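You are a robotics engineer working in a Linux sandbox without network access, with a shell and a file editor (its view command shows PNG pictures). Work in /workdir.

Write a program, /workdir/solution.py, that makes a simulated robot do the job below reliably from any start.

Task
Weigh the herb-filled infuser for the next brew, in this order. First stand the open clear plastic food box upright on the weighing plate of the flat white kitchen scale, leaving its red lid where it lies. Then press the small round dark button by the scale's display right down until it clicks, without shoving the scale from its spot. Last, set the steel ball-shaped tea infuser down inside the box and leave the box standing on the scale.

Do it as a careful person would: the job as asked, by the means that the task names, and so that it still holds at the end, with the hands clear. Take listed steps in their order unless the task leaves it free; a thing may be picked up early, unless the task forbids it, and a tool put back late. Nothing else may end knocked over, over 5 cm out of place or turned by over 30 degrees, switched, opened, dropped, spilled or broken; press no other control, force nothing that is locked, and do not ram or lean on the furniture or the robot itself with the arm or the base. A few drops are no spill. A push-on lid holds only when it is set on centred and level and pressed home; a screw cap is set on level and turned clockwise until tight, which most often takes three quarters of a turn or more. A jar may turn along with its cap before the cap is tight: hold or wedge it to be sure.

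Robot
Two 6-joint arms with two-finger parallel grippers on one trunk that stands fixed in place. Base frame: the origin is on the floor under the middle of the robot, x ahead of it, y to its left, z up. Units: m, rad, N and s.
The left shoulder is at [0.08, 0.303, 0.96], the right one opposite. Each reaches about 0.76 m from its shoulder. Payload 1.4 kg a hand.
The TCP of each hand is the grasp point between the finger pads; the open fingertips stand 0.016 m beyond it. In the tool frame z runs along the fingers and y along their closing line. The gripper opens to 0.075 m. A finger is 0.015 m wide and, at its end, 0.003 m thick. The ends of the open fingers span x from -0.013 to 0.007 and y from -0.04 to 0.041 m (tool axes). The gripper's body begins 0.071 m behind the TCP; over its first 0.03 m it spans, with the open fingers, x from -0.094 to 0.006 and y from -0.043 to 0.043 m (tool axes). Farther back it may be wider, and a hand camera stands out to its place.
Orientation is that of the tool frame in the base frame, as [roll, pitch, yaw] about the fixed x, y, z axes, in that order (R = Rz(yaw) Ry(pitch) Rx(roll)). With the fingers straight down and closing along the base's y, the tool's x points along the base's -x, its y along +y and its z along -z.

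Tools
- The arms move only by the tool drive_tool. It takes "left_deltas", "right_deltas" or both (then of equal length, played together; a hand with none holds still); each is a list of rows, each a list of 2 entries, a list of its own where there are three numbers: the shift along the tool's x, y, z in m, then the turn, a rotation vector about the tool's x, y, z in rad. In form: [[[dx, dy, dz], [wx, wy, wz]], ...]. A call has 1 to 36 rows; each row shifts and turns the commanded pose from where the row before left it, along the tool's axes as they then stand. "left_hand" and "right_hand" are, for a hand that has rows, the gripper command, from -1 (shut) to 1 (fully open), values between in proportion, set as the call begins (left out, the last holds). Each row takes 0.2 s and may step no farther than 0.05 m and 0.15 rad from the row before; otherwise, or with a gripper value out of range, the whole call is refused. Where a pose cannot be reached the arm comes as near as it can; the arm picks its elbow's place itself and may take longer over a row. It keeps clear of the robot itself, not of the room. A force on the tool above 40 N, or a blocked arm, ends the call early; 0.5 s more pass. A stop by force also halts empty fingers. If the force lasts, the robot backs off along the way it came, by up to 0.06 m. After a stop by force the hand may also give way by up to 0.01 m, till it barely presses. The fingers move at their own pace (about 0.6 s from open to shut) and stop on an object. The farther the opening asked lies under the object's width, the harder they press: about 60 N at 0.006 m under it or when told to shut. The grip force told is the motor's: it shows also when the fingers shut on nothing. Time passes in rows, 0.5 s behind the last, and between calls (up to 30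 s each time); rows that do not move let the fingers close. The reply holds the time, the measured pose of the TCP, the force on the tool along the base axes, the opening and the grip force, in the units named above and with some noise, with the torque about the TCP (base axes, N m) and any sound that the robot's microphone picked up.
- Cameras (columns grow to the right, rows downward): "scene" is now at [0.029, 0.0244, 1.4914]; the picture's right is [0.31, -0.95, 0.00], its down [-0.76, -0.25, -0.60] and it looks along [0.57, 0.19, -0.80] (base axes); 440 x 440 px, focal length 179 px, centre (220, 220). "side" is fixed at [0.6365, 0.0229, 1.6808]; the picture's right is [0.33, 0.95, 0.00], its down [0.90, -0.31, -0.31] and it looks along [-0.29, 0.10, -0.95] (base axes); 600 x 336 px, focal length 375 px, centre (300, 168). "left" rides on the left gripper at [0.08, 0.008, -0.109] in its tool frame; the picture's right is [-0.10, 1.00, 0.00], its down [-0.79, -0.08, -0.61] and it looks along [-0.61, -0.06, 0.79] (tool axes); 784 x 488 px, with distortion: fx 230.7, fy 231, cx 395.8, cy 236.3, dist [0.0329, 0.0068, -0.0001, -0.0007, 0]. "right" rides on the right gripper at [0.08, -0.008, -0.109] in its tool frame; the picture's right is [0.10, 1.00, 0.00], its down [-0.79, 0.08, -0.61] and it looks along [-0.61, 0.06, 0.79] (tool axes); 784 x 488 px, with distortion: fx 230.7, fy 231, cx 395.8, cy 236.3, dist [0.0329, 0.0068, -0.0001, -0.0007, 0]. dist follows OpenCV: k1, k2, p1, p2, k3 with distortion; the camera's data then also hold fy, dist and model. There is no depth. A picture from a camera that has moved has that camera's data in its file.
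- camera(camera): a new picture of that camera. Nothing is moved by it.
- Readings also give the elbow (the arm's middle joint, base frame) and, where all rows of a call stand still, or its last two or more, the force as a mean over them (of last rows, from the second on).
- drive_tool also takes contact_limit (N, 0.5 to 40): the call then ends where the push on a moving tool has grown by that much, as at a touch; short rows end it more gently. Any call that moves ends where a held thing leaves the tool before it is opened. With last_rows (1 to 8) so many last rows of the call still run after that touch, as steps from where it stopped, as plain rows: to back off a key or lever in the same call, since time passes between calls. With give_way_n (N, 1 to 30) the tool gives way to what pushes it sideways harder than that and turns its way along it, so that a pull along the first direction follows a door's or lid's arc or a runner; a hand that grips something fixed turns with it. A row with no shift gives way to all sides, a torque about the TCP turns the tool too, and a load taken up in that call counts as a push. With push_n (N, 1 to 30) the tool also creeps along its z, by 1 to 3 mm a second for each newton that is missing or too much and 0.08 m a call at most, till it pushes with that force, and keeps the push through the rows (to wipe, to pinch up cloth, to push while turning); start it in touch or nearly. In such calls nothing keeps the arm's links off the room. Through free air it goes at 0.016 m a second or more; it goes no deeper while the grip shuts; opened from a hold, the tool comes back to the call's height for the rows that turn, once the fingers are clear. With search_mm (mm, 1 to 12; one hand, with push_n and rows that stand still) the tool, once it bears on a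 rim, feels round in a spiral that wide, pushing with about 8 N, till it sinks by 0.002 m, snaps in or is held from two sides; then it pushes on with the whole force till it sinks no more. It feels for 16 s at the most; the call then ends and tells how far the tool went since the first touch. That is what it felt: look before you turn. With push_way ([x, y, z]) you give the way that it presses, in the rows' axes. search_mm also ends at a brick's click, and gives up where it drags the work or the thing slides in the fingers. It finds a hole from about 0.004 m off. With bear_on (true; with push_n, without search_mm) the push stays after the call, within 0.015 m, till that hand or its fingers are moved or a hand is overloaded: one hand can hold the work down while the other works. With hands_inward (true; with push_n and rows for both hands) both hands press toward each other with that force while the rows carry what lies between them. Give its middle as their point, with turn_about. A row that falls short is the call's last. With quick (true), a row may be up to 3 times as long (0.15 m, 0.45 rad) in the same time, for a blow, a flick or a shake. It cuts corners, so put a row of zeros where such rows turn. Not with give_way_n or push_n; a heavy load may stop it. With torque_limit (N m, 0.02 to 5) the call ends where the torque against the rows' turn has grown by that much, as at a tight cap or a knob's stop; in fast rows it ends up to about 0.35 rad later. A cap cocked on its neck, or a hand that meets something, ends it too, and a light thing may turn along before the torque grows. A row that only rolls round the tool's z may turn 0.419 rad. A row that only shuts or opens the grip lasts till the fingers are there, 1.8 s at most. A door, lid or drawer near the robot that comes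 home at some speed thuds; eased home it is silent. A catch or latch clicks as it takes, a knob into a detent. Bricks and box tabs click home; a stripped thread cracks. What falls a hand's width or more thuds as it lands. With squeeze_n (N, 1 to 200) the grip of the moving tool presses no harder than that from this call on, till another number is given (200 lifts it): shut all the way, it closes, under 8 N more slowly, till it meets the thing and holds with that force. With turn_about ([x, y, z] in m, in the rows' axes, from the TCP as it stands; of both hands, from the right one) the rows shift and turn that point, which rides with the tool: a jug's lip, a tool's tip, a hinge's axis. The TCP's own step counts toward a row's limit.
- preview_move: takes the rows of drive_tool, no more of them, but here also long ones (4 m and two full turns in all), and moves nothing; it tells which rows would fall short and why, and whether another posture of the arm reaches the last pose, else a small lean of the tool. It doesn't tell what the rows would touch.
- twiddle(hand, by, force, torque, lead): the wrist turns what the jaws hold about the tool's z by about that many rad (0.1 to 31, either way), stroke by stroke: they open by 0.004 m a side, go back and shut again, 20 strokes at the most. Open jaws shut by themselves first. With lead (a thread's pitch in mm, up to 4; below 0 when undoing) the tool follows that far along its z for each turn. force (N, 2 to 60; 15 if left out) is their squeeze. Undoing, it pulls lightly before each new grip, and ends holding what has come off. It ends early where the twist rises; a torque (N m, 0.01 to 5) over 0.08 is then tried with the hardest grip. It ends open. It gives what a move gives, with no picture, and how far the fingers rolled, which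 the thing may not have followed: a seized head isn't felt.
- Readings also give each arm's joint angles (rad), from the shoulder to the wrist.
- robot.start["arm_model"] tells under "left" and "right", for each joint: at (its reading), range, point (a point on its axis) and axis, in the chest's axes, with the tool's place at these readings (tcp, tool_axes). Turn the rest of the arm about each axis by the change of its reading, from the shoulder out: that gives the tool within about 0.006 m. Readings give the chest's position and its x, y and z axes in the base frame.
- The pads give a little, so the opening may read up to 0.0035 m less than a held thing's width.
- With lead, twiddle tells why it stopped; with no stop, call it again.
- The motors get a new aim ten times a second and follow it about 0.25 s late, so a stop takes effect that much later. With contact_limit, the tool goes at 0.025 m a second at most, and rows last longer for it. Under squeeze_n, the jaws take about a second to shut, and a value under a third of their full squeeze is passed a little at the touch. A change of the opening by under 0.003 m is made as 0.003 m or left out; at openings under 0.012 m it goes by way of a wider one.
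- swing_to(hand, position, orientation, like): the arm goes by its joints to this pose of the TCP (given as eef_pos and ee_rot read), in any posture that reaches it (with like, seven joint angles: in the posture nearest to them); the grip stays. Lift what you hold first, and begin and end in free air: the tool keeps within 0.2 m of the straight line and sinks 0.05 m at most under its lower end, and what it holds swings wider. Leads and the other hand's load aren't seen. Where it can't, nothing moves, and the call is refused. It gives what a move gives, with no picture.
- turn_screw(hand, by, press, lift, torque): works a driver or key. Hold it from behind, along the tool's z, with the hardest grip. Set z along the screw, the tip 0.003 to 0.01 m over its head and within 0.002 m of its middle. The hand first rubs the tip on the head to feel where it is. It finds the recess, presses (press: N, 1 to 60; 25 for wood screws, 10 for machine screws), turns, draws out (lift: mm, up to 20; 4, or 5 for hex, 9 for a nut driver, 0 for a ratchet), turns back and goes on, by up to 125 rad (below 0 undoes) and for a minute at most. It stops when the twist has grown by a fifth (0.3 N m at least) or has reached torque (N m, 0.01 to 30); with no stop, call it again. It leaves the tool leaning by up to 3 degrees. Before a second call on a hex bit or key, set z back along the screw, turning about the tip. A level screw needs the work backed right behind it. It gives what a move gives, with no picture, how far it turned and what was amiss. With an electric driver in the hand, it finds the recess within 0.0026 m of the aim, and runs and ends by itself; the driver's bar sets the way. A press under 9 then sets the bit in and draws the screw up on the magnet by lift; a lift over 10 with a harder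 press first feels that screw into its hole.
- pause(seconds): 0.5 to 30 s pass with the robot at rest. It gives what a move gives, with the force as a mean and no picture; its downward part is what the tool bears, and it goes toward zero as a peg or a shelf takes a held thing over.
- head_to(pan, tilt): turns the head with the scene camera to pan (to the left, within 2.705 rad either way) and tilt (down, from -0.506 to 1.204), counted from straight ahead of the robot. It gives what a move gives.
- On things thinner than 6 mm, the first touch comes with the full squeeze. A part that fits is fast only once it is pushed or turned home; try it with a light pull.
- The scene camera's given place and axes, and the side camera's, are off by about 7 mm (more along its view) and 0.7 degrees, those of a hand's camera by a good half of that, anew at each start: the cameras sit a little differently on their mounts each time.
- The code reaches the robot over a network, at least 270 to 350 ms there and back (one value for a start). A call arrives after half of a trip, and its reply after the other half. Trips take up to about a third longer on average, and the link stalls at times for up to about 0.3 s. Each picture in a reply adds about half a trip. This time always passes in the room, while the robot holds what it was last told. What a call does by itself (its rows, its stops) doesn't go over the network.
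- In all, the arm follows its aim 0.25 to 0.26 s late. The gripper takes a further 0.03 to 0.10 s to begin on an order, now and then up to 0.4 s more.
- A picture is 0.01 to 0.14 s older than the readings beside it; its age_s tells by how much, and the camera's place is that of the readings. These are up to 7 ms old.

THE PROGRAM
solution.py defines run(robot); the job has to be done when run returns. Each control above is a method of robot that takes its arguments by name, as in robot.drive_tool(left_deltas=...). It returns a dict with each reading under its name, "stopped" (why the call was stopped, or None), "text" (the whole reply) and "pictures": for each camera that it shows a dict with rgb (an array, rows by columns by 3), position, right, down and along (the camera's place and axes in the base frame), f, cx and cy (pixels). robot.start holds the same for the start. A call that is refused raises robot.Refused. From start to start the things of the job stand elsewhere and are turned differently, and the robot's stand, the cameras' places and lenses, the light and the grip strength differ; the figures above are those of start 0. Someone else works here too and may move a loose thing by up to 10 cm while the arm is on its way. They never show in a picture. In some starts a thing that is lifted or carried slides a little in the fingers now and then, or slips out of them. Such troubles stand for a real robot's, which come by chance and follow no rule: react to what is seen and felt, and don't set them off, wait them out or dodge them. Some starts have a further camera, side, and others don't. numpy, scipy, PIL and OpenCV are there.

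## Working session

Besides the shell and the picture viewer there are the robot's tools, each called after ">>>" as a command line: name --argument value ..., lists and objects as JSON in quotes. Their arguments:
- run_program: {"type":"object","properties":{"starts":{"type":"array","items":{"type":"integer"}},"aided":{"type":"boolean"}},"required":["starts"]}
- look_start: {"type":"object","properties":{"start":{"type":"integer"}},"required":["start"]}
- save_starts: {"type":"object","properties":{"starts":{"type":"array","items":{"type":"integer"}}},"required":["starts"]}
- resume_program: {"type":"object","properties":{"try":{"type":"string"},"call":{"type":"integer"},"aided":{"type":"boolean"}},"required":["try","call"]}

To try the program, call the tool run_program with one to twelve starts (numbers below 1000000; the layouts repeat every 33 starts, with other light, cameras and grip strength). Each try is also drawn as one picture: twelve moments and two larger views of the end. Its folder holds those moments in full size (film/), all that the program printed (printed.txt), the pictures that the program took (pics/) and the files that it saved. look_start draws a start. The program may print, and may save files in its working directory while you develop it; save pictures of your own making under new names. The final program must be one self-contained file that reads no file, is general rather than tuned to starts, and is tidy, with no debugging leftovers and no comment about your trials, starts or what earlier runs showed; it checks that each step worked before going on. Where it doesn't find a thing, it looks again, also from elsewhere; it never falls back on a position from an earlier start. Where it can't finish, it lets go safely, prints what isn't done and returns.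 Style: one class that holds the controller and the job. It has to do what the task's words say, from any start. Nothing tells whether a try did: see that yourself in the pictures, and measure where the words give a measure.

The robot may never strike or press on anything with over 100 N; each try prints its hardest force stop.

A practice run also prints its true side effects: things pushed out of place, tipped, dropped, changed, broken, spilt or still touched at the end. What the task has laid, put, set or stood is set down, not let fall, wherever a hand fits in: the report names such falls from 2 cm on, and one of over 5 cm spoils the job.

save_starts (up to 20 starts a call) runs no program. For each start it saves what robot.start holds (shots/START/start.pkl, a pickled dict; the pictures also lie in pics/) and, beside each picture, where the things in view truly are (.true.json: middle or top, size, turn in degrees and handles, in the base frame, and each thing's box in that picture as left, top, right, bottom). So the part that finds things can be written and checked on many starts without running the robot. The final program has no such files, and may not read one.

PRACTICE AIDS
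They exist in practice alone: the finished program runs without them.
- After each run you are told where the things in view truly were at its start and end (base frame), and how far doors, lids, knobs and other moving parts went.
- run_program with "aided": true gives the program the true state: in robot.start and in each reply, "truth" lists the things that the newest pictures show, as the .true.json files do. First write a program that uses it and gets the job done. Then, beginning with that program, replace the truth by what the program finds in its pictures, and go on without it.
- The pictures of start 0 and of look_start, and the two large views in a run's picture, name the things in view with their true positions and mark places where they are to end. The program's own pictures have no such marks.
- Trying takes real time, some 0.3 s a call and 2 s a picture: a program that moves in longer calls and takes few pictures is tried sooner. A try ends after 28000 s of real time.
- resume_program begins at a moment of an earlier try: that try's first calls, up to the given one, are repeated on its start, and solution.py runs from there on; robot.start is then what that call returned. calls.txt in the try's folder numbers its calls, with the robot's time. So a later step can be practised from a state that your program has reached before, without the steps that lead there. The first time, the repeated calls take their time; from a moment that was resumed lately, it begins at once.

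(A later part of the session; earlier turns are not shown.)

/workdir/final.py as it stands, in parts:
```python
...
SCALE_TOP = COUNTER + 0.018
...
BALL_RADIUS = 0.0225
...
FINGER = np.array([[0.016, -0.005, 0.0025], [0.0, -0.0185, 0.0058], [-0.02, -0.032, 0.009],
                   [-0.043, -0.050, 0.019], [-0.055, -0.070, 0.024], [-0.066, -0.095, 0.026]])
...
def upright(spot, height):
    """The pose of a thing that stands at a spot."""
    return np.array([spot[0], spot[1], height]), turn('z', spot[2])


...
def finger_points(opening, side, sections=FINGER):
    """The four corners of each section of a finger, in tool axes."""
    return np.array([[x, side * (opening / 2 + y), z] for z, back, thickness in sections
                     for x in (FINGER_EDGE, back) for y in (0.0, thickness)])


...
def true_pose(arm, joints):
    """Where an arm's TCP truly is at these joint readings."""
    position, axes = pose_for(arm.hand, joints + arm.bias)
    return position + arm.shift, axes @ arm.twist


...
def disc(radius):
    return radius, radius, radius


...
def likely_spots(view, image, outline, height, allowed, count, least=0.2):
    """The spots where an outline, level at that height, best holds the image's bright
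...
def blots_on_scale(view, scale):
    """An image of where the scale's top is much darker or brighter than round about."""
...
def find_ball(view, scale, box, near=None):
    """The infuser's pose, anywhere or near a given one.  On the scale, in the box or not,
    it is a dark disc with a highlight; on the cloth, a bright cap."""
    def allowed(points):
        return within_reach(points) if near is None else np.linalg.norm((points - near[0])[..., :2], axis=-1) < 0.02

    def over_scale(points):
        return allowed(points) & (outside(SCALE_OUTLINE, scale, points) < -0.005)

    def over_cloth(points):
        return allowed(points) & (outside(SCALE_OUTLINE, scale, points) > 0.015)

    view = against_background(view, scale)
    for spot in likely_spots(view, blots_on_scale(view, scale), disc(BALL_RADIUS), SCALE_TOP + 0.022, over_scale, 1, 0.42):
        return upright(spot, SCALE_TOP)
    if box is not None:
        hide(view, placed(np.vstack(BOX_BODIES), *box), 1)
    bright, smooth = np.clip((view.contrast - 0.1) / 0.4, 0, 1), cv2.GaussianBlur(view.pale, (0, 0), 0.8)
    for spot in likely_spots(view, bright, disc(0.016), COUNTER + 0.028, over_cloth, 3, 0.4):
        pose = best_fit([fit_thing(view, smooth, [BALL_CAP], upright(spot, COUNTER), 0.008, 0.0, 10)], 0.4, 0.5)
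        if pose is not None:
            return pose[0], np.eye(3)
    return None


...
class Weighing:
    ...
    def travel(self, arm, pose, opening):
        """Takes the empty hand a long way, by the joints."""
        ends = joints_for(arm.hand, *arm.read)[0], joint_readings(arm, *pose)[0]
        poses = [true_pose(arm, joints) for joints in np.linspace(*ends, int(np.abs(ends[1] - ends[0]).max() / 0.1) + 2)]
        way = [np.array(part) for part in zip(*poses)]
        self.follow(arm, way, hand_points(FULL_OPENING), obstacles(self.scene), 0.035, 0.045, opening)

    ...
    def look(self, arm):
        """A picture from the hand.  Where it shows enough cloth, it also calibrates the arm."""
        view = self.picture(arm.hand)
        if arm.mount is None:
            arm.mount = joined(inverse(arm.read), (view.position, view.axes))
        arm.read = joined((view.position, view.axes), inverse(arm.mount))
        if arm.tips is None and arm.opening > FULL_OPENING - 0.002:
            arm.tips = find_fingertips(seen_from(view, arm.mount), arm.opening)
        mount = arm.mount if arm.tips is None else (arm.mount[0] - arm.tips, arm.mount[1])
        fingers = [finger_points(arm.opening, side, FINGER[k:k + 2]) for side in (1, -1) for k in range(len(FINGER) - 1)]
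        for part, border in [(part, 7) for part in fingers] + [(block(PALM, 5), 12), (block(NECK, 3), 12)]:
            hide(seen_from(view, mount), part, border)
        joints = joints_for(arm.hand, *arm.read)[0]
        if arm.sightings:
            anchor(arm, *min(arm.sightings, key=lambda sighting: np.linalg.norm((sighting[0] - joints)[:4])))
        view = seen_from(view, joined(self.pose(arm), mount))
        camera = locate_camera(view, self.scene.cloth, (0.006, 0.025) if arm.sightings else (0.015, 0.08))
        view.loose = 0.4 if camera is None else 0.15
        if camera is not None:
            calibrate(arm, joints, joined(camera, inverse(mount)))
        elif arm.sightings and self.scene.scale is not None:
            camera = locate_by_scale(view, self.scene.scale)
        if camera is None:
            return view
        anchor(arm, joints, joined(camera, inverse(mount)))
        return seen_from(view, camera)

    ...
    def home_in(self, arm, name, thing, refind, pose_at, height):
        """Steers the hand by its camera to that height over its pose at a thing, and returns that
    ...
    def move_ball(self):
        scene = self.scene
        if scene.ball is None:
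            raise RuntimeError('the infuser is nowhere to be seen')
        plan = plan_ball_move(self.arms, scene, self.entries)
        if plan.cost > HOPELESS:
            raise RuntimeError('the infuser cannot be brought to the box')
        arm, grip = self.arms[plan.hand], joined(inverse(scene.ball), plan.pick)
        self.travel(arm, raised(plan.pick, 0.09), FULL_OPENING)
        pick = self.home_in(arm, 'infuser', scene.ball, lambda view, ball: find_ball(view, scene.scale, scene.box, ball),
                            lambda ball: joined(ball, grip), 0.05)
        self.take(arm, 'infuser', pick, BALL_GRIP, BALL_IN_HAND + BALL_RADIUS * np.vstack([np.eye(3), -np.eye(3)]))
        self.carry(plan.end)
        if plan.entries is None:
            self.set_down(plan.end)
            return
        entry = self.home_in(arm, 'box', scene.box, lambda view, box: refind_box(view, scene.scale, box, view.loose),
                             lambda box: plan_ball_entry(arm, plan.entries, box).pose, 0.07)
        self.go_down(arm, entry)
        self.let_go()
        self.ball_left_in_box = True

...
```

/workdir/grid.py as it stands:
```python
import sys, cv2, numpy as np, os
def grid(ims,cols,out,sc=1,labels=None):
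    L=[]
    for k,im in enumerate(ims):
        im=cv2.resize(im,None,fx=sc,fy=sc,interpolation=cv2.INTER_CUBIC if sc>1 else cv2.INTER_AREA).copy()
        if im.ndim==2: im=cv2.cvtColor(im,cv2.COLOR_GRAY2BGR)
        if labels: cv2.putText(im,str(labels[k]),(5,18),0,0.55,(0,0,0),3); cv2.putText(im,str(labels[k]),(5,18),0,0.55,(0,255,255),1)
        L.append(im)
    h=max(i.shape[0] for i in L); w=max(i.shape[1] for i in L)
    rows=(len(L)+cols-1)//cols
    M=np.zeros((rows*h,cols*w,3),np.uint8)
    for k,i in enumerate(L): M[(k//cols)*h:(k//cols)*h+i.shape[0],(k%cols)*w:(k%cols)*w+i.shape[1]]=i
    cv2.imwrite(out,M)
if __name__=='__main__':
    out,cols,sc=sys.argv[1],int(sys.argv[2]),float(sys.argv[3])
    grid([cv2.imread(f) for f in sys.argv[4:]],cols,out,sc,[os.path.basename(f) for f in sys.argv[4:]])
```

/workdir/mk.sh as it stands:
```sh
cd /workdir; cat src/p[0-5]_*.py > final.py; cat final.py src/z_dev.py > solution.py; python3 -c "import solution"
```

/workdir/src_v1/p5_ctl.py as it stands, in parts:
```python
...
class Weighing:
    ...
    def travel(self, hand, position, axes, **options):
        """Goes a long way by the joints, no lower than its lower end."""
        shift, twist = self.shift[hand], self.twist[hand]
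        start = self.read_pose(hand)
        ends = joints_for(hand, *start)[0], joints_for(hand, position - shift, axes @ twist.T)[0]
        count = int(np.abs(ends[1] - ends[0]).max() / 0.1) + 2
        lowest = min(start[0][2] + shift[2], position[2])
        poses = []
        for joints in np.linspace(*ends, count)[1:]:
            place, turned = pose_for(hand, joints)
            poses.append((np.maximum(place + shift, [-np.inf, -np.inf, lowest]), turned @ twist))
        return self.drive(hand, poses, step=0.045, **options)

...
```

```bash
cd /workdir && sed -n '/^5[0-9] /,$p' runs/018_start70/trace.txt | cut -c1-190 | head -90
```

```text
50 r t=94 n1 d3  p=[477, -134, 745] t8 sp63 F=[-4, -2, 1] w=0.0/42
51 r t=94 n1 d3  p=[478, -133, 741] t8 sp62 F=[-5, -3, 2] w=0.0/41 heard: click
52 r t=96 n3 d15  p=[477, -134, 740] t8 sp62 F=[2, 1, 4] w=0.0/42
53 r t=99 n10 d114  p=[468, -138, 830] t5 sp49 F=[8, 3, -2] w=0.0/41
54 r t=103 n16 d540 {'right_hand': 1.0} p=[233, -541, 997] t1 sp108 F=[1, -1, 0] w=75.0/0
55 camera scene
   T box [537, -11, 750] 170.0 0; infuser [471, -268, 720] 69.0 0; scale [517, -23, 711] -50.0 0;
   # scale [509, -34, 720] y40 l0.0 s1.00 m1.00
   # BOX [526, -24, 720] y-9 l0.0 s0.99 m0.45 s0.87 m0.51 s0.71 m0.73
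   # ball [465, -282, 702] y0 l0.0 s1.00 m1.00
   # PLAN ball right c0.0 pick [462, -283, 727] t18 end [526, -20, 748] t32
56 r t=107 n10 d410 {'right_hand': 1.0} p=[464, -280, 829] t18 sp140 F=[-3, -2, 3] w=75.0/0
57 camera right
   T box [537, -11, 750] 170.0 0; infuser [471, -268, 720] 69.0 0; scale [517, -23, 711] -50.0 0;
   # located [0, 0, 2] [ 0.5 -0.2  0.1]
   # ball [466, -283, 702] y0 l0.0 s1.00 m0.73
58 r t=110 n4 d42  p=[465, -279, 788] t18 sp146 F=[1, 0, 1] w=75.0/0
59 r t=111 n1 d10  p=[463, -281, 779] t18 sp149 F=[-1, 1, 2] w=75.0/0
60 r t=112 n1 d3  p=[464, -283, 776] t18 sp149 F=[0, 1, 3] w=75.0/0
61 camera right
   T box [537, -11, 750] 170.0 0; infuser [513, -191, 721] 70.0 0; scale [517, -23, 711] -50.0 0;
   # located [0, 1, -1] [-0.  -0.1  0.1]
   # ball None 
!! Trouble: the infuser is not where it was seen.
62 r t=114 n6 d68  p=[460, -283, 832] t17 sp137 F=[4, 0, -3] w=75.0/0
63 r t=117 n10 d394 {'right_hand': 1.0} p=[232, -536, 993] t1 sp107 F=[0, 1, -2] w=75.0/0
64 camera scene
   T box [537, -11, 750] 170.0 0; infuser [513, -191, 721] 70.0 0; scale [517, -23, 711] -50.0 0;
   # scale [509, -34, 720] y40 l0.0 s1.00 m1.00
   # BOX [526, -24, 720] y171 l0.0 s1.00 m0.46 s0.69 m0.75 s0.71 m0.76
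   # ball [506, -204, 702] y0 l0.0 s1.00 m1.00
   # PLAN ball right c0.4 pick [504, -202, 727] t18 end [526, -20, 748] t32
65 r t=122 n15 d493 {'right_hand': 1.0} p=[501, -201, 826] t18 sp78 F=[-4, -2, 2] w=75.0/0
66 camera right
   T box [537, -11, 750] 170.0 0; infuser [513, -191, 721] 70.0 0; scale [517, -23, 711] -50.0 0;
   # located [-1, 1, -1] [-0.2 -0.5  0.2]
   # ball None s1.00 m0.38
67 r t=125 n4 d39  p=[506, -200, 789] t19 sp84 F=[0, 0, 1] w=75.0/0
68 r t=126 n1 d11  p=[504, -201, 778] t19 sp88 F=[0, 1, 2] w=75.0/0
69 camera right
   T box [537, -11, 750] 170.0 0; infuser [513, -191, 721] 70.0 0; scale [517, -23, 711] -50.0 0;
   # located [0, 0, -1] [ 0.  -0.1  0. ]
   # ball [507, -205, 702] y0 l0.0 s1.00 m0.64
   # goal infuser [505, -203, 727] t18
70 r t=128 n2 d15  p=[504, -202, 761] t18 sp88 F=[-7, -2, 1] w=75.0/0
71 r t=130 n1 d8  p=[505, -201, 754] t18 sp87 F=[0, 0, 0] w=75.0/0
72 r t=131 n1 d2  p=[507, -203, 753] t19 sp88 F=[-2, 0, 1] w=75.0/0
73 r t=132 n2 d22  p=[507, -203, 732] t19 sp90 F=[-1, -1, 2] w=75.0/0
74 r t=133 n1 d5  p=[505, -203, 728] t19 sp92 F=[0, 0, 2] w=75.0/0
75 r t=135 n1 d0 {'right_hand': -1.0, 'squeeze_n': 25} p=[505, -203, 726] t19 sp92 F=[0, 0, 2] w=43.9/22
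76 r t=138 n7 d82  p=[498, -204, 793] t18 sp84 F=[2, 0, -3] w=43.9/22
77 r t=139 n4 d47  p=[498, -204, 839] t18 sp75 F=[1, 0, -2] w=43.9/22
78 r t=142 n7 d63  p=[509, -146, 837] t23 sp81 F=[-2, 0, 0] w=43.9/22
79 r t=144 n7 d59  p=[513, -87, 842] t27 sp76 F=[-8, -4, 0] w=43.9/22
80 r t=146 n7 d59  p=[525, -29, 843] t31 sp43 F=[-8, -4, -1] w=43.9/22
81 r t=147 n1 d9  p=[524, -21, 843] t32 sp37 F=[-11, -5, 0] w=43.9/21
82 camera right
   T box [537, -11, 750] 170.0 0; infuser [532, -10, 836] 178.0 12; scale [517, -23, 711] -50.0 0;
   # located [0, -3, 0] [-0.5  0.5  0.2]
   # box [528, -23, 721] y170 l0.1 s0.95 m0.94 s0.94 m0.46 s0.95 m0.39
83 r t=150 n2 d16  p=[529, -21, 829] t32 sp38 F=[6, 2, 1] w=43.9/22
84 r t=151 n1 d8  p=[528, -20, 823] t32 sp39 F=[-3, -2, 1] w=43.9/22
85 r t=152 n1 d3  p=[528, -20, 820] t32 sp40 F=[0, 0, 2] w=43.9/21
86 camera right
   T box [537, -11, 750] 170.0 0; infuser [537, -5, 815] 177.0 13; scale [517, -23, 711] -50.0 0;
   # located [0, 0, 0] [-0.3 -0.1 -0. ]
   # box [528, -23, 721] y170 l0.2 s0.90 m0.91 s0.88 m0.41 s0.89 m0.36
   # goal box [528, -19, 750] t32
87 r t=154 n3 d34  p=[527, -18, 784] t32 sp43 F=[1, -1, 1] w=43.9/22
88 r t=155 n1 d8  p=[528, -18, 778] t32 sp44 F=[-5, -2, 3] w=43.9/22
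89 r t=156 n1 d3  p=[528, -19, 774] t32 sp44 F=[-1, -1, 2] w=43.9/21
90 r t=157 n2 d21  p=[528, -19, 754] t32 sp46 F=[-6, -2, 3] w=43.9/21
91 r t=158 n1 d3  p=[527, -19, 751] t32 sp47 F=[0, 0, 1] w=43.9/22
92 r t=160 n1 d0 {'right_hand': 0.44} p=[528, -19, 752] t32 sp47 F=[0, 0, 2] w=53.9/0
93 r t=162 n8 d93  p=[523, -22, 823] t30 sp38 F=[-2, 0, -3] w=53.9/0
94 r t=163 n1 d11  p=[523, -21, 836] t31 sp34 F=[-2, -2, -2] w=53.9/0
95 r t=169 n24 d699 {'right_hand': 1.0} p=[236, -542, 994] t1 sp109 F=[1, 0, -1] w=74.8/0
96 camera scene
   T box [537, -11, 750] 170.0 0; infuser [537, 0, 742] 178.0 0; scale [517, -23, 711] -50.0 0;
   # scale [509, -34, 720] y40 l0.0 s1.00 m0.99
   # BOX [525, -24, 720] y-9 l0.0 s0.69 m0.72 s0.99 m0.48 s0.69 m0.72
   # ball [531, -15, 720] y0 l0.0 
```

View /workdir/runs/018_start105/film.png

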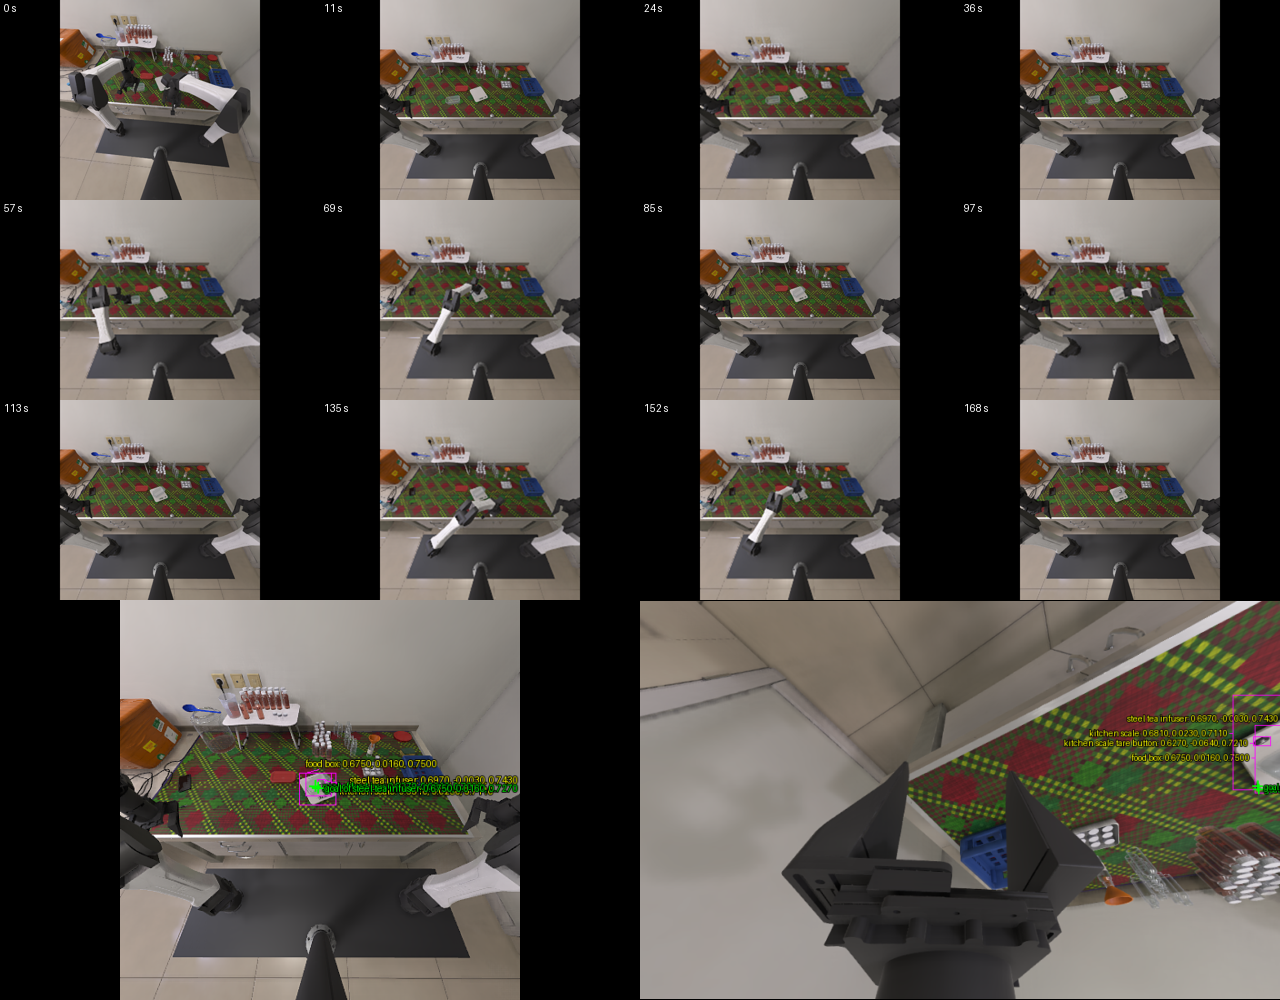

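```bash
cd /workdir && python3 - <<'E'
def sub(f,a,b):
    s=open(f).read(); assert s.count(a)==1,(f,a); open(f,'w').write(s.replace(a,b))
sub('src/p3_find.py',"""    for spot in likely_spots(view, blots_on_scale(view, scale), disc(BALL_RADIUS), SCALE_TOP + 0.022, over_scale, 1, 0.42):
        return upright(spot, SCALE_TOP)
""","""    spots = likely_spots(view, blots_on_scale(view, scale), disc(BALL_RADIUS), SCALE_TOP + 0.022, over_scale, 1, 0.42)
    if spots:
        return upright(spots[0], SCALE_TOP)
""")
sub('src/p5_ctl.py',"""        poses = [true_pose(arm, joints) for joints in np.linspace(*ends, int(np.abs(ends[1] - ends[0]).max() / 0.1) + 2)]
""","""        count = int(np.abs(ends[1] - ends[0]).max() / 0.1) + 2
        poses = [true_pose(arm, joints) for joints in np.linspace(*ends, count)]
""")
sub('src/p5_ctl.py',"""        fingers = [finger_points(arm.opening, side, FINGER[k:k + 2]) for side in (1, -1) for k in range(len(FINGER) - 1)]
""","""        fingers = [finger_points(arm.opening, side, pair) for side in (1, -1) for pair in zip(FINGER, FINGER[1:])]
""")
sub('src/p5_ctl.py',"""        pick = self.home_in(arm, 'infuser', scene.ball, lambda view, ball: find_ball(view, scene.scale, scene.box, ball),
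""","""        pick = self.home_in(arm, 'infuser', scene.ball,
                            lambda view, ball: find_ball(view, scene.scale, scene.box, ball),
""")
E
sh mk.sh; awk 'length>120' final.py | wc -l
```

```text
0
```

>>> run_program --starts '[75,76,77,78,79,80,81,82,83,84,85,138]' --aided true

```text
start 75: the program ran to its end; ended at 204 s after 103 calls; force stops 0; side effects: none; picture: runs/019_start75/film.png
truly, at the start (base frame, m): food box middle [0.603, 0.249, 0.732], turned 80.0 degrees; kitchen scale pan top [0.601, 0.023, 0.72], turned -66.0 degrees; kitchen scale tare button middle [0.529, -0.069, 0.721], slid to -0.0 (shut 0.0, open 0.002); steel tea infuser middle [0.605, -0.217, 0.72], turned 58.0 degrees; kitchen scale middle [0.585, 0.016, 0.711], turned -66.0 degrees
truly, at the end (base frame, m): food box middle [0.603, 0.024, 0.75], turned 120.0 degrees; kitchen scale pan top [0.601, 0.023, 0.72], turned -66.0 degrees; kitchen scale tare button middle [0.529, -0.069, 0.721], slid to -0.0 (shut 0.0, open 0.002); steel tea infuser middle [0.614, 0.028, 0.743], turned 74.0 degrees; kitchen scale middle [0.585, 0.016, 0.711], turned -66.0 degrees
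truly, parts that move: kitchen scale tare button slides from 0 (shut) to 2 (open) mm: -0 at the start, -0 to 2 on the way, -0 at the end; top counter drawer slides from 0 (shut) to 415 (open) mm: 0 at the start, 0 to 0 on the way, 0 at the end; second counter drawer slides from 0 (shut) to 415 (open) mm: 0 at the start, 0 to 0 on the way, 0 at the end; left stock cupboard door turns from 0 (shut) to 108 (open) degrees: 0 at the start, 0 to 0 on the way, 0 at the end
calls 103 t 203 cpu 18 | BOX-l c2, @25 !the box slid in the fingers., BOX-l c2, BALL-r c1

start 76: the program ran to its end; ended at 164 s after 92 calls; force stops 0; side effects: none; picture: runs/019_start76/film.png
truly, at the start (base frame, m): food box middle [0.438, 0.203, 0.732], turned -163.0 degrees; kitchen scale pan top [0.598, -0.051, 0.72], turned -94.0 degrees; kitchen scale tare button middle [0.491, -0.1, 0.721], slid to -0.0 (shut 0.0, open 0.002); steel tea infuser middle [0.43, -0.203, 0.72], turned -134.0 degrees; kitchen scale middle [0.58, -0.05, 0.711], turned -94.0 degrees
truly, at the end (base frame, m): food box middle [0.598, -0.048, 0.75], turned 140.0 degrees; kitchen scale pan top [0.598, -0.051, 0.72], turned -94.0 degrees; kitchen scale tare button middle [0.491, -0.1, 0.721], slid to -0.0 (shut 0.0, open 0.002); steel tea infuser middle [0.597, -0.032, 0.743], turned -91.0 degrees; kitchen scale middle [0.58, -0.05, 0.711], turned -94.0 degrees
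truly, parts that move: kitchen scale tare button slides from 0 (shut) to 2 (open) mm: -0 at the start, -0 to 2 on the way, -0 at the end; left stock cupboard door turns from 0 (shut) to 108 (open) degrees: 0 at the start, 0 to 0 on the way, 0 at the end
calls 92 t 164 cpu 16 | BOX-r c2, BALL-r c0

start 77: the program ran to its end; ended at 167 s after 90 calls; force stops 0; side effects: none; picture: runs/019_start77/film.png
truly, at the start (base frame, m): food box middle [0.479, 0.155, 0.732], turned -123.0 degrees; kitchen scale pan top [0.667, -0.082, 0.72], turned -89.0 degrees; kitchen scale tare button middle [0.564, -0.139, 0.721], slid to -0.0 (shut 0.0, open 0.002); steel tea infuser middle [0.535, -0.361, 0.72], turned -65.0 degrees; kitchen scale middle [0.649, -0.082, 0.711], turned -89.0 degrees
truly, at the end (base frame, m): food box middle [0.665, -0.078, 0.75], turned 161.0 degrees; kitchen scale pan top [0.667, -0.082, 0.72], turned -89.0 degrees; kitchen scale tare button middle [0.564, -0.139, 0.721], slid to -0.0 (shut 0.0, open 0.002); steel tea infuser middle [0.675, -0.074, 0.742], turned 5.0 degrees; kitchen scale middle [0.649, -0.082, 0.711], turned -89.0 degrees
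truly, parts that move: kitchen scale tare button slides from 0 (shut) to 2 (open) mm: -0 at the start, -0 to 2 on the way, -0 at the end; left stock cupboard door turns from 0 (shut) to 108 (open) degrees: 0 at the start, 0 to 0 on the way, 0 at the end; top counter drawer slides from 0 (shut) to 415 (open) mm: 0 at the start, 0 to 0 on the way, 0 at the end; right stock cupboard door turns from 0 (shut) to 108 (open) degrees: 0 at the start, 0 to 0 on the way, 0 at the end
calls 90 t 167 cpu 15 | unloc@9, BOX-r c3, BALL-r c1

start 78: the program ran to its end; ended at 162 s after 83 calls; force stops 0; side effects: none; picture: runs/019_start78/film.png
truly, at the start (base frame, m): food box middle [0.491, 0.258, 0.732], turned 94.0 degrees; kitchen scale pan top [0.617, 0.016, 0.72], turned -90.0 degrees; kitchen scale tare button middle [0.513, -0.039, 0.721], slid to -0.0 (shut 0.0, open 0.002); steel tea infuser middle [0.468, -0.122, 0.72], turned -147.0 degrees; kitchen scale middle [0.599, 0.016, 0.711], turned -90.0 degrees; blue bottle cap middle [0.456, 0.924, 0.862], turned -70.0 degrees; barrel plug middle [0.544, 0.768, 0.707], turned -65.0 degrees; water bottle middle [0.456, 0.924, 0.783], turned -70.0 degrees
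truly, at the end (base frame, m): food box middle [0.618, 0.014, 0.75], turned 110.0 degrees; kitchen scale pan top [0.617, 0.016, 0.72], turned -90.0 degrees; kitchen scale tare button middle [0.513, -0.039, 0.721], slid to -0.0 (shut 0.0, open 0.002); steel tea infuser middle [0.63, 0.015, 0.742], turned -109.0 degrees; kitchen scale middle [0.599, 0.016, 0.711], turned -90.0 degrees
truly, parts that move: kitchen scale tare button slides from 0 (shut) to 2 (open) mm: -0 at the start, -0 to 2 on the way, -0 at the end; second counter drawer slides from 0 (shut) to 415 (open) mm: 0 at the start, 0 to 0 on the way, 0 at the end; left stock cupboard door turns from 0 (shut) to 108 (open) degrees: 0 at the start, 0 to 0 on the way, 0 at the end
calls 83 t 161 cpu 15 | BOX-l c2, BALL-l c1

start 79: the program ran to its end; ended at 219 s after 118 calls; force stops 0; side effects: none; picture: runs/019_start79/film.png
truly, at the start (base frame, m): food box middle [0.659, 0.249, 0.732], turned 174.0 degrees; kitchen scale pan top [0.601, 0.017, 0.72], turned -108.0 degrees; kitchen scale tare button middle [0.485, -0.002, 0.721], slid to -0.0 (shut 0.0, open 0.002); steel tea infuser middle [0.547, -0.279, 0.72], turned 140.0 degrees; kitchen scale middle [0.584, 0.023, 0.711], turned -108.0 degrees; blue bottle cap middle [0.506, 0.924, 0.862], turned -70.0 degrees
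truly, at the end (base frame, m): food box middle [0.606, 0.015, 0.75], turned 119.0 degrees; kitchen scale pan top [0.601, 0.017, 0.72], turned -108.0 degrees; kitchen scale tare button middle [0.485, -0.002, 0.721], slid to -0.0 (shut 0.0, open 0.002); steel tea infuser middle [0.615, 0.022, 0.743], turned 165.0 degrees; kitchen scale middle [0.584, 0.023, 0.711], turned -108.0 degrees
truly, parts that move: kitchen scale tare button slides from 0 (shut) to 2 (open) mm: -0 at the start, -0 to 2 on the way, -0 at the end; top counter drawer slides from 0 (shut) to 415 (open) mm: 0 at the start, 0 to 0 on the way, 0 at the end; second counter drawer slides from 0 (shut) to 415 (open) mm: 0 at the start, 0 to 0 on the way, 0 at the end; left stock cupboard door turns from 0 (shut) to 108 (open) degrees: 0 at the start, 0 to 0 on the way, 0 at the end; right stock cupboard door turns from 0 (shut) to 108 (open) degrees: 0 at the start, 0 to 0 on the way, 0 at the end
calls 118 t 218 cpu 20 | BOX-l c2, miss-scale@32, @32 !the scale is not where it was seen., BOX-l c2, BALL-r c1

start 80: the program ran to its end; ended at 147 s after 82 calls; force stops 0; side effects: none; picture: runs/019_start80/film.png
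truly, at the start (base frame, m): food box middle [0.576, 0.274, 0.732], turned 11.0 degrees; kitchen scale pan top [0.533, -0.015, 0.72], turned -78.0 degrees; kitchen scale tare button middle [0.443, -0.091, 0.721], slid to -0.0 (shut 0.0, open 0.002); steel tea infuser middle [0.455, -0.167, 0.72], turned 20.0 degrees; kitchen scale middle [0.515, -0.019, 0.711], turned -78.0 degrees
truly, at the end (base frame, m): food box middle [0.534, -0.016, 0.75], turned -20.0 degrees; kitchen scale pan top [0.533, -0.015, 0.72], turned -78.0 degrees; kitchen scale tare button middle [0.443, -0.091, 0.721], slid to -0.0 (shut 0.0, open 0.002); steel tea infuser middle [0.537, -0.006, 0.742], turned 8.0 degrees; kitchen scale middle [0.515, -0.019, 0.711], turned -78.0 degrees
truly, parts that move: kitchen scale tare button slides from 0 (shut) to 2 (open) mm: -0 at the start, -0 to 2 on the way, -0 at the end; top counter drawer slides from 0 (shut) to 415 (open) mm: 0 at the start, 0 to 0 on the way, 0 at the end; second counter drawer slides from 0 (shut) to 415 (open) mm: 0 at the start, 0 to 0 on the way, 0 at the end; third counter drawer slides from 0 (shut) to 415 (open) mm: 0 at the start, 0 to 0 on the way, 0 at the end; left stock cupboard door turns from 0 (shut) to 108 (open) degrees: 0 at the start, 0 to 0 on the way, 0 at the end
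calls 82 t 146 cpu 15 | BOX-l c0, BALL-r c0

start 81: the program ran to its end; ended at 171 s after 91 calls; force stops 0; side effects: none; picture: runs/019_start81/film.png
truly, at the start (base frame, m): food box middle [0.441, 0.231, 0.732], turned -5.0 degrees; kitchen scale pan top [0.695, -0.056, 0.72], turned -105.0 degrees; kitchen scale tare button middle [0.581, -0.082, 0.721], slid to -0.0 (shut 0.0, open 0.002); steel tea infuser middle [0.46, -0.231, 0.72], turned -160.0 degrees; kitchen scale middle [0.678, -0.051, 0.711], turned -105.0 degrees
truly, at the end (base frame, m): food box middle [0.689, -0.067, 0.75], turned -51.0 degrees; kitchen scale pan top [0.695, -0.056, 0.72], turned -105.0 degrees; kitchen scale tare button middle [0.581, -0.082, 0.721], slid to -0.0 (shut 0.0, open 0.002); steel tea infuser middle [0.699, -0.062, 0.743], turned -129.0 degrees; kitchen scale middle [0.678, -0.051, 0.711], turned -105.0 degrees
truly, parts that move: kitchen scale tare button slides from 0 (shut) to 2 (open) mm: -0 at the start, -0 to 2 on the way, -0 at the end; top counter drawer slides from 0 (shut) to 415 (open) mm: 0 at the start, 0 to 0 on the way, 0 at the end; left stock cupboard door turns from 0 (shut) to 108 (open) degrees: 0 at the start, 0 to 0 on the way, 0 at the end; right stock cupboard door turns from 0 (shut) to 108 (open) degrees: 0 at the start, 0 to 0 on the way, 0 at the end
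calls 91 t 170 cpu 15 | BOX-r c7 short, BALL-r c3

start 82: the program ran to its end; ended at 161 s after 86 calls; force stops 0; side effects: none; picture: runs/019_start82/film.png
truly, at the start (base frame, m): food box middle [0.558, 0.234, 0.732], turned 149.0 degrees; kitchen scale pan top [0.618, 0.05, 0.72], turned -90.0 degrees; kitchen scale tare button middle [0.514, -0.005, 0.721], slid to -0.0 (shut 0.0, open 0.002); steel tea infuser middle [0.478, -0.281, 0.72], turned -134.0 degrees; kitchen scale middle [0.6, 0.05, 0.711], turned -90.0 degrees
truly, at the end (base frame, m): food box middle [0.606, 0.043, 0.75], turned 120.0 degrees; kitchen scale pan top [0.618, 0.05, 0.72], turned -90.0 degrees; kitchen scale tare button middle [0.514, -0.005, 0.721], slid to -0.0 (shut 0.0, open 0.002); steel tea infuser middle [0.617, 0.048, 0.743], turned -105.0 degrees; kitchen scale middle [0.6, 0.05, 0.711], turned -90.0 degrees
truly, parts that move: kitchen scale tare button slides from 0 (shut) to 2 (open) mm: -0 at the start, -0 to 2 on the way, -0 at the end; left stock cupboard door turns from 0 (shut) to 108 (open) degrees: 0 at the start, 0 to 0 on the way, 0 at the end; top counter drawer slides from 0 (shut) to 415 (open) mm: 0 at the start, 0 to 0 on the way, 0 at the end; right stock cupboard door turns from 0 (shut) to 108 (open) degrees: 0 at the start, 0 to 0 on the way, 0 at the end
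calls 86 t 160 cpu 15 | BOX-l c3, BALL-r c2

start 83: the program ran to its end; ended at 145 s after 79 calls; force stops 0; side effects: none; picture: runs/019_start83/film.png
truly, at the start (base frame, m): food box middle [0.449, 0.248, 0.732], turned -99.0 degrees; kitchen scale pan top [0.457, -0.032, 0.72], turned -72.0 degrees; kitchen scale tare button middle [0.376, -0.117, 0.721], slid to -0.0 (shut 0.0, open 0.002); steel tea infuser middle [0.416, -0.198, 0.72], turned 98.0 degrees; kitchen scale middle [0.44, -0.038, 0.711], turned -72.0 degrees
truly, at the end (base frame, m): food box middle [0.458, -0.034, 0.75], turned -70.0 degrees; kitchen scale pan top [0.457, -0.032, 0.72], turned -72.0 degrees; kitchen scale tare button middle [0.376, -0.117, 0.721], slid to -0.0 (shut 0.0, open 0.002); steel tea infuser middle [0.455, -0.036, 0.742], turned 125.0 degrees; kitchen scale middle [0.44, -0.038, 0.711], turned -72.0 degrees
truly, parts that move: kitchen scale tare button slides from 0 (shut) to 2 (open) mm: -0 at the start, -0 to 2 on the way, -0 at the end; second counter drawer slides from 0 (shut) to 415 (open) mm: 0 at the start, 0 to 0 on the way, 0 at the end; left stock cupboard door turns from 0 (shut) to 108 (open) degrees: 0 at the start, 0 to 0 on the way, 0 at the end
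calls 79 t 144 cpu 15 | BOX-l c0, BALL-r c0

start 84: the program ran to its end; ended at 178 s after 94 calls; force stops 0; side effects: none; picture: runs/019_start84/film.png
truly, at the start (base frame, m): food box middle [0.416, 0.216, 0.732], turned -102.0 degrees; kitchen scale pan top [0.566, -0.031, 0.72], turned -107.0 degrees; kitchen scale tare button middle [0.451, -0.053, 0.721], slid to -0.0 (shut 0.0, open 0.002); steel tea infuser middle [0.587, -0.207, 0.72], turned 125.0 degrees; kitchen scale middle [0.549, -0.026, 0.711], turned -107.0 degrees
truly, at the end (base frame, m): food box middle [0.567, -0.036, 0.75], turned -50.0 degrees; kitchen scale pan top [0.566, -0.031, 0.72], turned -107.0 degrees; kitchen scale tare button middle [0.451, -0.053, 0.721], slid to -0.0 (shut 0.0, open 0.002); steel tea infuser middle [0.574, -0.033, 0.743], turned 144.0 degrees; kitchen scale middle [0.549, -0.026, 0.711], turned -107.0 degrees; blue bottle cap middle [0.456, 0.874, 0.862], turned -70.0 degrees
truly, parts that move: kitchen scale tare button slides from 0 (shut) to 2 (open) mm: -0 at the start, -0 to 2 on the way, -0 at the end; second counter drawer slides from 0 (shut) to 415 (open) mm: 0 at the start, 0 to 0 on the way, 0 at the end; left stock cupboard door turns from 0 (shut) to 108 (open) degrees: 0 at the start, 0 to 0 on the way, 0 at the end
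calls 94 t 177 cpu 17 | BOX-l c1, unloc@18, BALL-r c0, miss-ball@56, @56 !the infuser is not where it was seen., BALL-r c0

start 85: the program ran to its end; ended at 188 s after 108 calls; force stops 0; side effects: none; picture: runs/019_start85/film.png
truly, at the start (base frame, m): food box middle [0.448, 0.309, 0.732], turned -52.0 degrees; kitchen scale pan top [0.551, 0.027, 0.72], turned -86.0 degrees; kitchen scale tare button middle [0.451, -0.035, 0.721], slid to -0.0 (shut 0.0, open 0.002); steel tea infuser middle [0.577, -0.252, 0.72], turned -133.0 degrees; kitchen scale middle [0.533, 0.026, 0.711], turned -86.0 degrees
truly, at the end (base frame, m): food box middle [0.553, 0.025, 0.75], turned -59.0 degrees; kitchen scale pan top [0.551, 0.027, 0.72], turned -86.0 degrees; kitchen scale tare button middle [0.451, -0.035, 0.721], slid to -0.0 (shut 0.0, open 0.002); steel tea infuser middle [0.564, 0.031, 0.743], turned -108.0 degrees; kitchen scale middle [0.533, 0.026, 0.711], turned -86.0 degrees
truly, parts that move: kitchen scale tare button slides from 0 (shut) to 2 (open) mm: -0 at the start, -0 to 2 on the way, -0 at the end; second counter drawer slides from 0 (shut) to 415 (open) mm: 0 at the start, 0 to 0 on the way, 0 at the end; left stock cupboard door turns from 0 (shut) to 108 (open) degrees: 0 at the start, 0 to 0 on the way, 0 at the end
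calls 108 t 188 cpu 18 | BOX-l c0, @26 !the box slipped out., BOX-l c0, BALL-r c0

start 138: the program ran to its end; ended at 187 s after 97 calls; force stops 0; side effects: none; picture: runs/019_start138/film.png
truly, at the start (base frame, m): food box middle [0.564, 0.318, 0.732], turned 100.0 degrees; kitchen scale pan top [0.697, 0.031, 0.72], turned -65.0 degrees; kitchen scale tare button middle [0.627, -0.064, 0.721], slid to -0.0 (shut 0.0, open 0.002); steel tea infuser middle [0.375, -0.124, 0.72], turned -89.0 degrees; kitchen scale middle [0.681, 0.023, 0.711], turned -65.0 degrees
truly, at the end (base frame, m): food box middle [0.675, 0.02, 0.75], turned 129.0 degrees; kitchen scale pan top [0.697, 0.031, 0.72], turned -65.0 degrees; kitchen scale tare button middle [0.627, -0.064, 0.721], slid to -0.0 (shut 0.0, open 0.002); steel tea infuser middle [0.705, 0.0, 0.743], turned -32.0 degrees; kitchen scale middle [0.681, 0.023, 0.711], turned -65.0 degrees
truly, parts that move: kitchen scale tare button slides from 0 (shut) to 2 (open) mm: -0 at the start, -0 to 2 on the way, -0 at the end; top counter drawer slides from 0 (shut) to 415 (open) mm: 0 at the start, 0 to 0 on the way, 0 at the end; second counter drawer slides from 0 (shut) to 415 (open) mm: 0 at the start, 0 to 0 on the way, 0 at the end; third counter drawer slides from 0 (shut) to 415 (open) mm: 0 at the start, 0 to 0 on the way, 0 at the end; left stock cupboard door turns from 0 (shut) to 108 (open) degrees: 0 at the start, 0 to 0 on the way, 0 at the end
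calls 97 t 186 cpu 16 | BOX-l c8, BALL-l c3
```

```bash
cd /workdir && for r in 75:21:34 85:21:31 79:24:40; do IFS=: read s a b <<<"$r"; echo == $s; sed -n "/^$a /,/^$b /p" runs/019_start$s/trace.txt | cut -c1-170; done; cat pk.py
```

```text
== 75
21 l t=51 n3 d31  p=[580, 266, 754] t35 sp46 F=[-2, 0, 2] w=40.0/0
22 l t=52 n1 d2  p=[579, 266, 749] t35 sp46 F=[-5, 2, 2] w=40.0/0
23 l t=53 n1 d2  p=[580, 266, 749] t35 sp44 F=[-7, 2, 2] w=40.0/0
24 l t=56 n1 d0 {'left_hand': -1.0, 'squeeze_n': 20} p=[581, 266, 750] t35 sp44 F=[-4, 1, 3] w=6.5/34
25 l t=59 n6 d70  p=[572, 268, 802] t35 sp37 F=[-1, 0, -1] w=8.1/28
!! Trouble: the box slid in the fingers.
26 l t=61 n7 d30  p=[573, 266, 796] t35 sp40 F=[1, -1, 2] w=7.8/27
27 l t=63 n4 d0  p=[573, 266, 796] t35 sp40 F=[1, 0, 2] w=7.8/26
28 l t=64 n1 d11  p=[573, 266, 787] t35 sp42 F=[-2, 0, 3] w=7.5/24
29 l t=66 n2 d13  p=[571, 268, 772] t35 sp45 F=[-5, 0, 2] w=6.8/20
30 l t=67 n3 d10  p=[574, 267, 769] t35 sp45 F=[0, 0, 5] w=6.8/20
31 l t=69 n1 d0 {'left_hand': 0.07} p=[574, 267, 770] t35 sp45 F=[1, 0, 0] w=39.8/0
32 l t=71 n7 d83  p=[564, 269, 827] t35 sp35 F=[-5, 1, -2] w=39.8/0
33 l t=76 n20 d454 {'left_hand': 1.0} p=[255, 531, 992] t1 sp107 F=[3, 3, 0] w=74.6/0
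34 camera scene
== 85
21 l t=49 n2 d22  p=[414, 297, 756] t31 sp237 F=[-1, 0, 2] w=40.0/0
22 l t=50 n1 d4  p=[413, 296, 752] t31 sp238 F=[0, 1, 2] w=40.0/0
23 l t=53 n1 d0 {'left_hand': -1.0, 'squeeze_n': 20} p=[414, 297, 752] t31 sp239 F=[0, 0, 4] w=6.4/49
24 l t=55 n4 d46  p=[403, 296, 787] t29 sp237 F=[1, -1, -3] w=7.8/40
25 l t=57 n3 d81  p=[437, 221, 786] t31 sp207 F=[-4, 2, 2] w=7.8/39
26 l t=58 n3 d29  p=[438, 222, 810] t30 sp200 F=[-3, 1, -1] w=0.0/17 stopped in row 3 (left hand): the held thing left the tool; the commanded pose is now the 
!! Trouble: the box slipped out.
27 l t=60 n2 d23  p=[434, 223, 826] t30 sp196 F=[-1, 1, -4] w=0.0/17
28 l t=64 n18 d438 {'left_hand': 1.0} p=[233, 537, 988] t1 sp110 F=[0, 0, -4] w=74.6/0
29 camera scene
   T box [469, 232, 732] -54.0 0; infuser [577, -252, 720] -133.0 0; scale [533, 26, 711] -86.0 0;
   # scale [532, 36, 720] y5 l0.0 s1.00 m1.00
   # BOX [467, 245, 702] y126 l0.0 s1.00 m0.58 s1.00 m0.76 s0.72 m0.26
   # ball [577, -243, 702] y0 l0.0 s1.00 m1.00
   # PLAN box left c0.5 grip [0, 40, 49] t30 goal [550, 38, 720] y120 l0.0
30 l t=72 n16 d429 {'left_hand': 0.07} p=[440, 230, 849] t30 sp189 F=[0, 1, 3] w=39.2/0
31 camera left
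== 79
24 l t=58 n1 d0 {'left_hand': -1.0, 'squeeze_n': 20} p=[674, 211, 754] t41 sp53 F=[-2, 0, 2] w=7.2/19
25 l t=60 n7 d81  p=[662, 212, 811] t39 sp51 F=[1, 0, -2] w=7.0/18
26 l t=62 n7 d152  p=[606, 76, 806] t39 sp70 F=[-4, 1, -2] w=7.0/18
27 l t=64 n4 d84  p=[574, -3, 822] t40 sp59 F=[-5, 3, 1] w=7.0/17
28 camera left
   T box [591, 21, 799] 121.0 2; infuser [547, -279, 720] 140.0 0; scale [584, 23, 711] -108.0 0;
   # located [-4, 4, 2] [ 0.6 -0.3  0.4]
   # scale [600, 25, 723] y-18 l0.5 s0.24 m0.77
29 l t=66 n2 d21  p=[572, 1, 800] t40 sp59 F=[-10, 5, 2] w=6.9/17
30 l t=67 n1 d9  p=[580, -3, 797] t40 sp52 F=[-5, 2, 1] w=6.9/17
31 l t=68 n1 d3  p=[582, -2, 797] t40 sp51 F=[1, -1, -1] w=6.9/18
32 camera left
   T box [601, 15, 772] 120.0 3; infuser [547, -279, 720] 140.0 0; scale [584, 23, 711] -108.0 0;
   # located [-2, -1, 1] [ 0.2 -0.1 -0.1]
   # scale None s0.14 m0.88
!! Trouble: the scale is not where it was seen.
33 l t=71 n6 d124  p=[619, 112, 791] t38 sp66 F=[1, -1, -3] w=6.9/17
34 l t=72 n2 d23  p=[618, 113, 809] t38 sp65 F=[-1, 0, -3] w=6.9/17
35 l t=74 n5 d106  p=[667, 206, 819] t40 sp46 F=[-8, 2, 0] w=6.9/16
36 l t=76 n6 d61  p=[668, 206, 764] t40 sp52 F=[0, 0, 1] w=6.9/17
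37 l t=78 n1 d10  p=[675, 208, 758] t41 sp46 F=[-13, 1, 3] w=7.0/18
38 l t=78 n1 d3  p=[676, 209, 758] t41 sp46 F=[-5, 1, 3] w=7.0/18
39 l t=80 n1 d3  p=[676, 209, 759] t41 sp46 F=[-1, 0, 3] w=7.0/18
40 l t=81 n3 d10  p=[681, 210, 757] t42 sp46 F=[-5, 0, 4] w=7.2/18
import sys,rp,cv2
from grid import grid
# pk.py out cols scale run:call[:crop] ...
ims=[];lab=[]
for a in sys.argv[4:]:
    r,n,*c=a.split(':')
    for m,cam,p,rd,T in rp.walk(r):
        if m==int(n):
            im=cv2.imread(p['file'])
            if c: x0,y0,x1,y1=map(int,c[0].split(',')); im=cv2.resize(im[y0:y1,x0:x1],(784,488),interpolation=cv2.INTER_CUBIC)
            ims.append(im); lab.append(a)
grid(ims,int(sys.argv[2]),sys.argv[1],float(sys.argv[3]),lab)
```

```bash
cd /workdir && python3 pk.py v/m79.png 2 0.8 runs/019_start79:28 runs/019_start79:32 && grep -n "# scale" runs/019_start79/trace.txt; cat runs/019_start85/printed.txt; ls runs/019_start85; grep -h -A3 "camera left" runs/01[2489]_*/trace.txt | grep "# scale" | awk '{print $(NF-1), $NF}' | sort | head -40 | tr '\n' ';'
```

```text
calls 108 t 188 cpu 18 | BOX-l c0, @26 !the box slipped out., BOX-l c0, BALL-r c0
calls.txt
film
film.png
log.pkl
pics
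printed.txt
solution.py
trace.txt
s0.00 m0.00;s0.14 m0.88;s0.17 m0.83;s0.23 m0.87;s0.24 m0.77;s0.25 m0.88;s0.26 m0.86;s0.26 m0.92;s0.27 m0.88;s0.29 m0.93;s0.31 m0.85;s0.32 m0.93;s0.34 m0.79;s0.35 m0.92;s0.36 m0.95;s0.37 m0.85;s0.37 m0.98;s0.38 m0.86;s0.38 m0.92;s0.38 m0.96;s0.40 m0.93;s0.40 m0.95;s0.41 m0.88;s0.41 m0.95;s0.42 m0.91;s0.42 m0.93;s0.43 m0.89;s0.43 m0.93;s0.44 m0.96;s0.45 m0.73;s0.45 m0.80;s0.45 m0.94;s0.46 m0.95;s0.46 m0.97;s0.47 m0.80;s0.47 m0.88;s0.47 m0.96;s0.47 m0.97;s0.47 m0.99;s0.48 m0.77;Traceback (most recent call last):
  File "/workdir/pk.py", line 7, in <module>
    for m,cam,p,rd,T in rp.walk(r):
                        ~~~~~~~^^^
  File "/workdir/rp.py", line 4, in walk
    st,L=pickle.load(open(f'/workdir/runs/{run}/log.pkl','rb'))
                     ~~~~^^^^^^^^^^^^^^^^^^^^^^^^^^^^^^^^^^^^^
FileNotFoundError: [Errno 2] No such file or directory: '/workdir/runs/runs/019_start79/log.pkl'
```

View /workdir/v/m79.png

```text
The path /workdir/v/m79.png does not exist. Please provide a valid path.
```

```bash
cd /workdir && python3 pk.py v/m79.png 2 0.8 019_start79:28 019_start79:32 && grep -n "# scale" runs/019_start79/trace.txt; grep -h -A3 -E "camera (left|right)" runs/01[2489]_*/trace.txt | grep "# scale" | wc -l
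```

```text
6:   # scale [599, 22, 720] y162 l0.0 s1.00 m1.00
33:   # scale [599, 22, 720] y162 l0.0 s1.00 m0.99
61:   # scale [600, 25, 723] y-18 l0.5 s0.24 m0.77
68:   # scale None s0.14 m0.88
83:   # scale [599, 22, 720] y162 l0.0 s1.00 m0.99
113:   # scale [601, 24, 722] y-18 l0.4 s0.34 m0.79
120:   # scale [601, 24, 722] y-18 l0.4 s0.31 m0.85
131:   # scale [599, 22, 720] y162 l0.0 s1.00 m0.94
157:   # scale [599, 22, 720] y162 l0.0 s1.00 m0.93
206:   # scale [599, 22, 720] y162 l0.0 s1.00 m0.91
112
```

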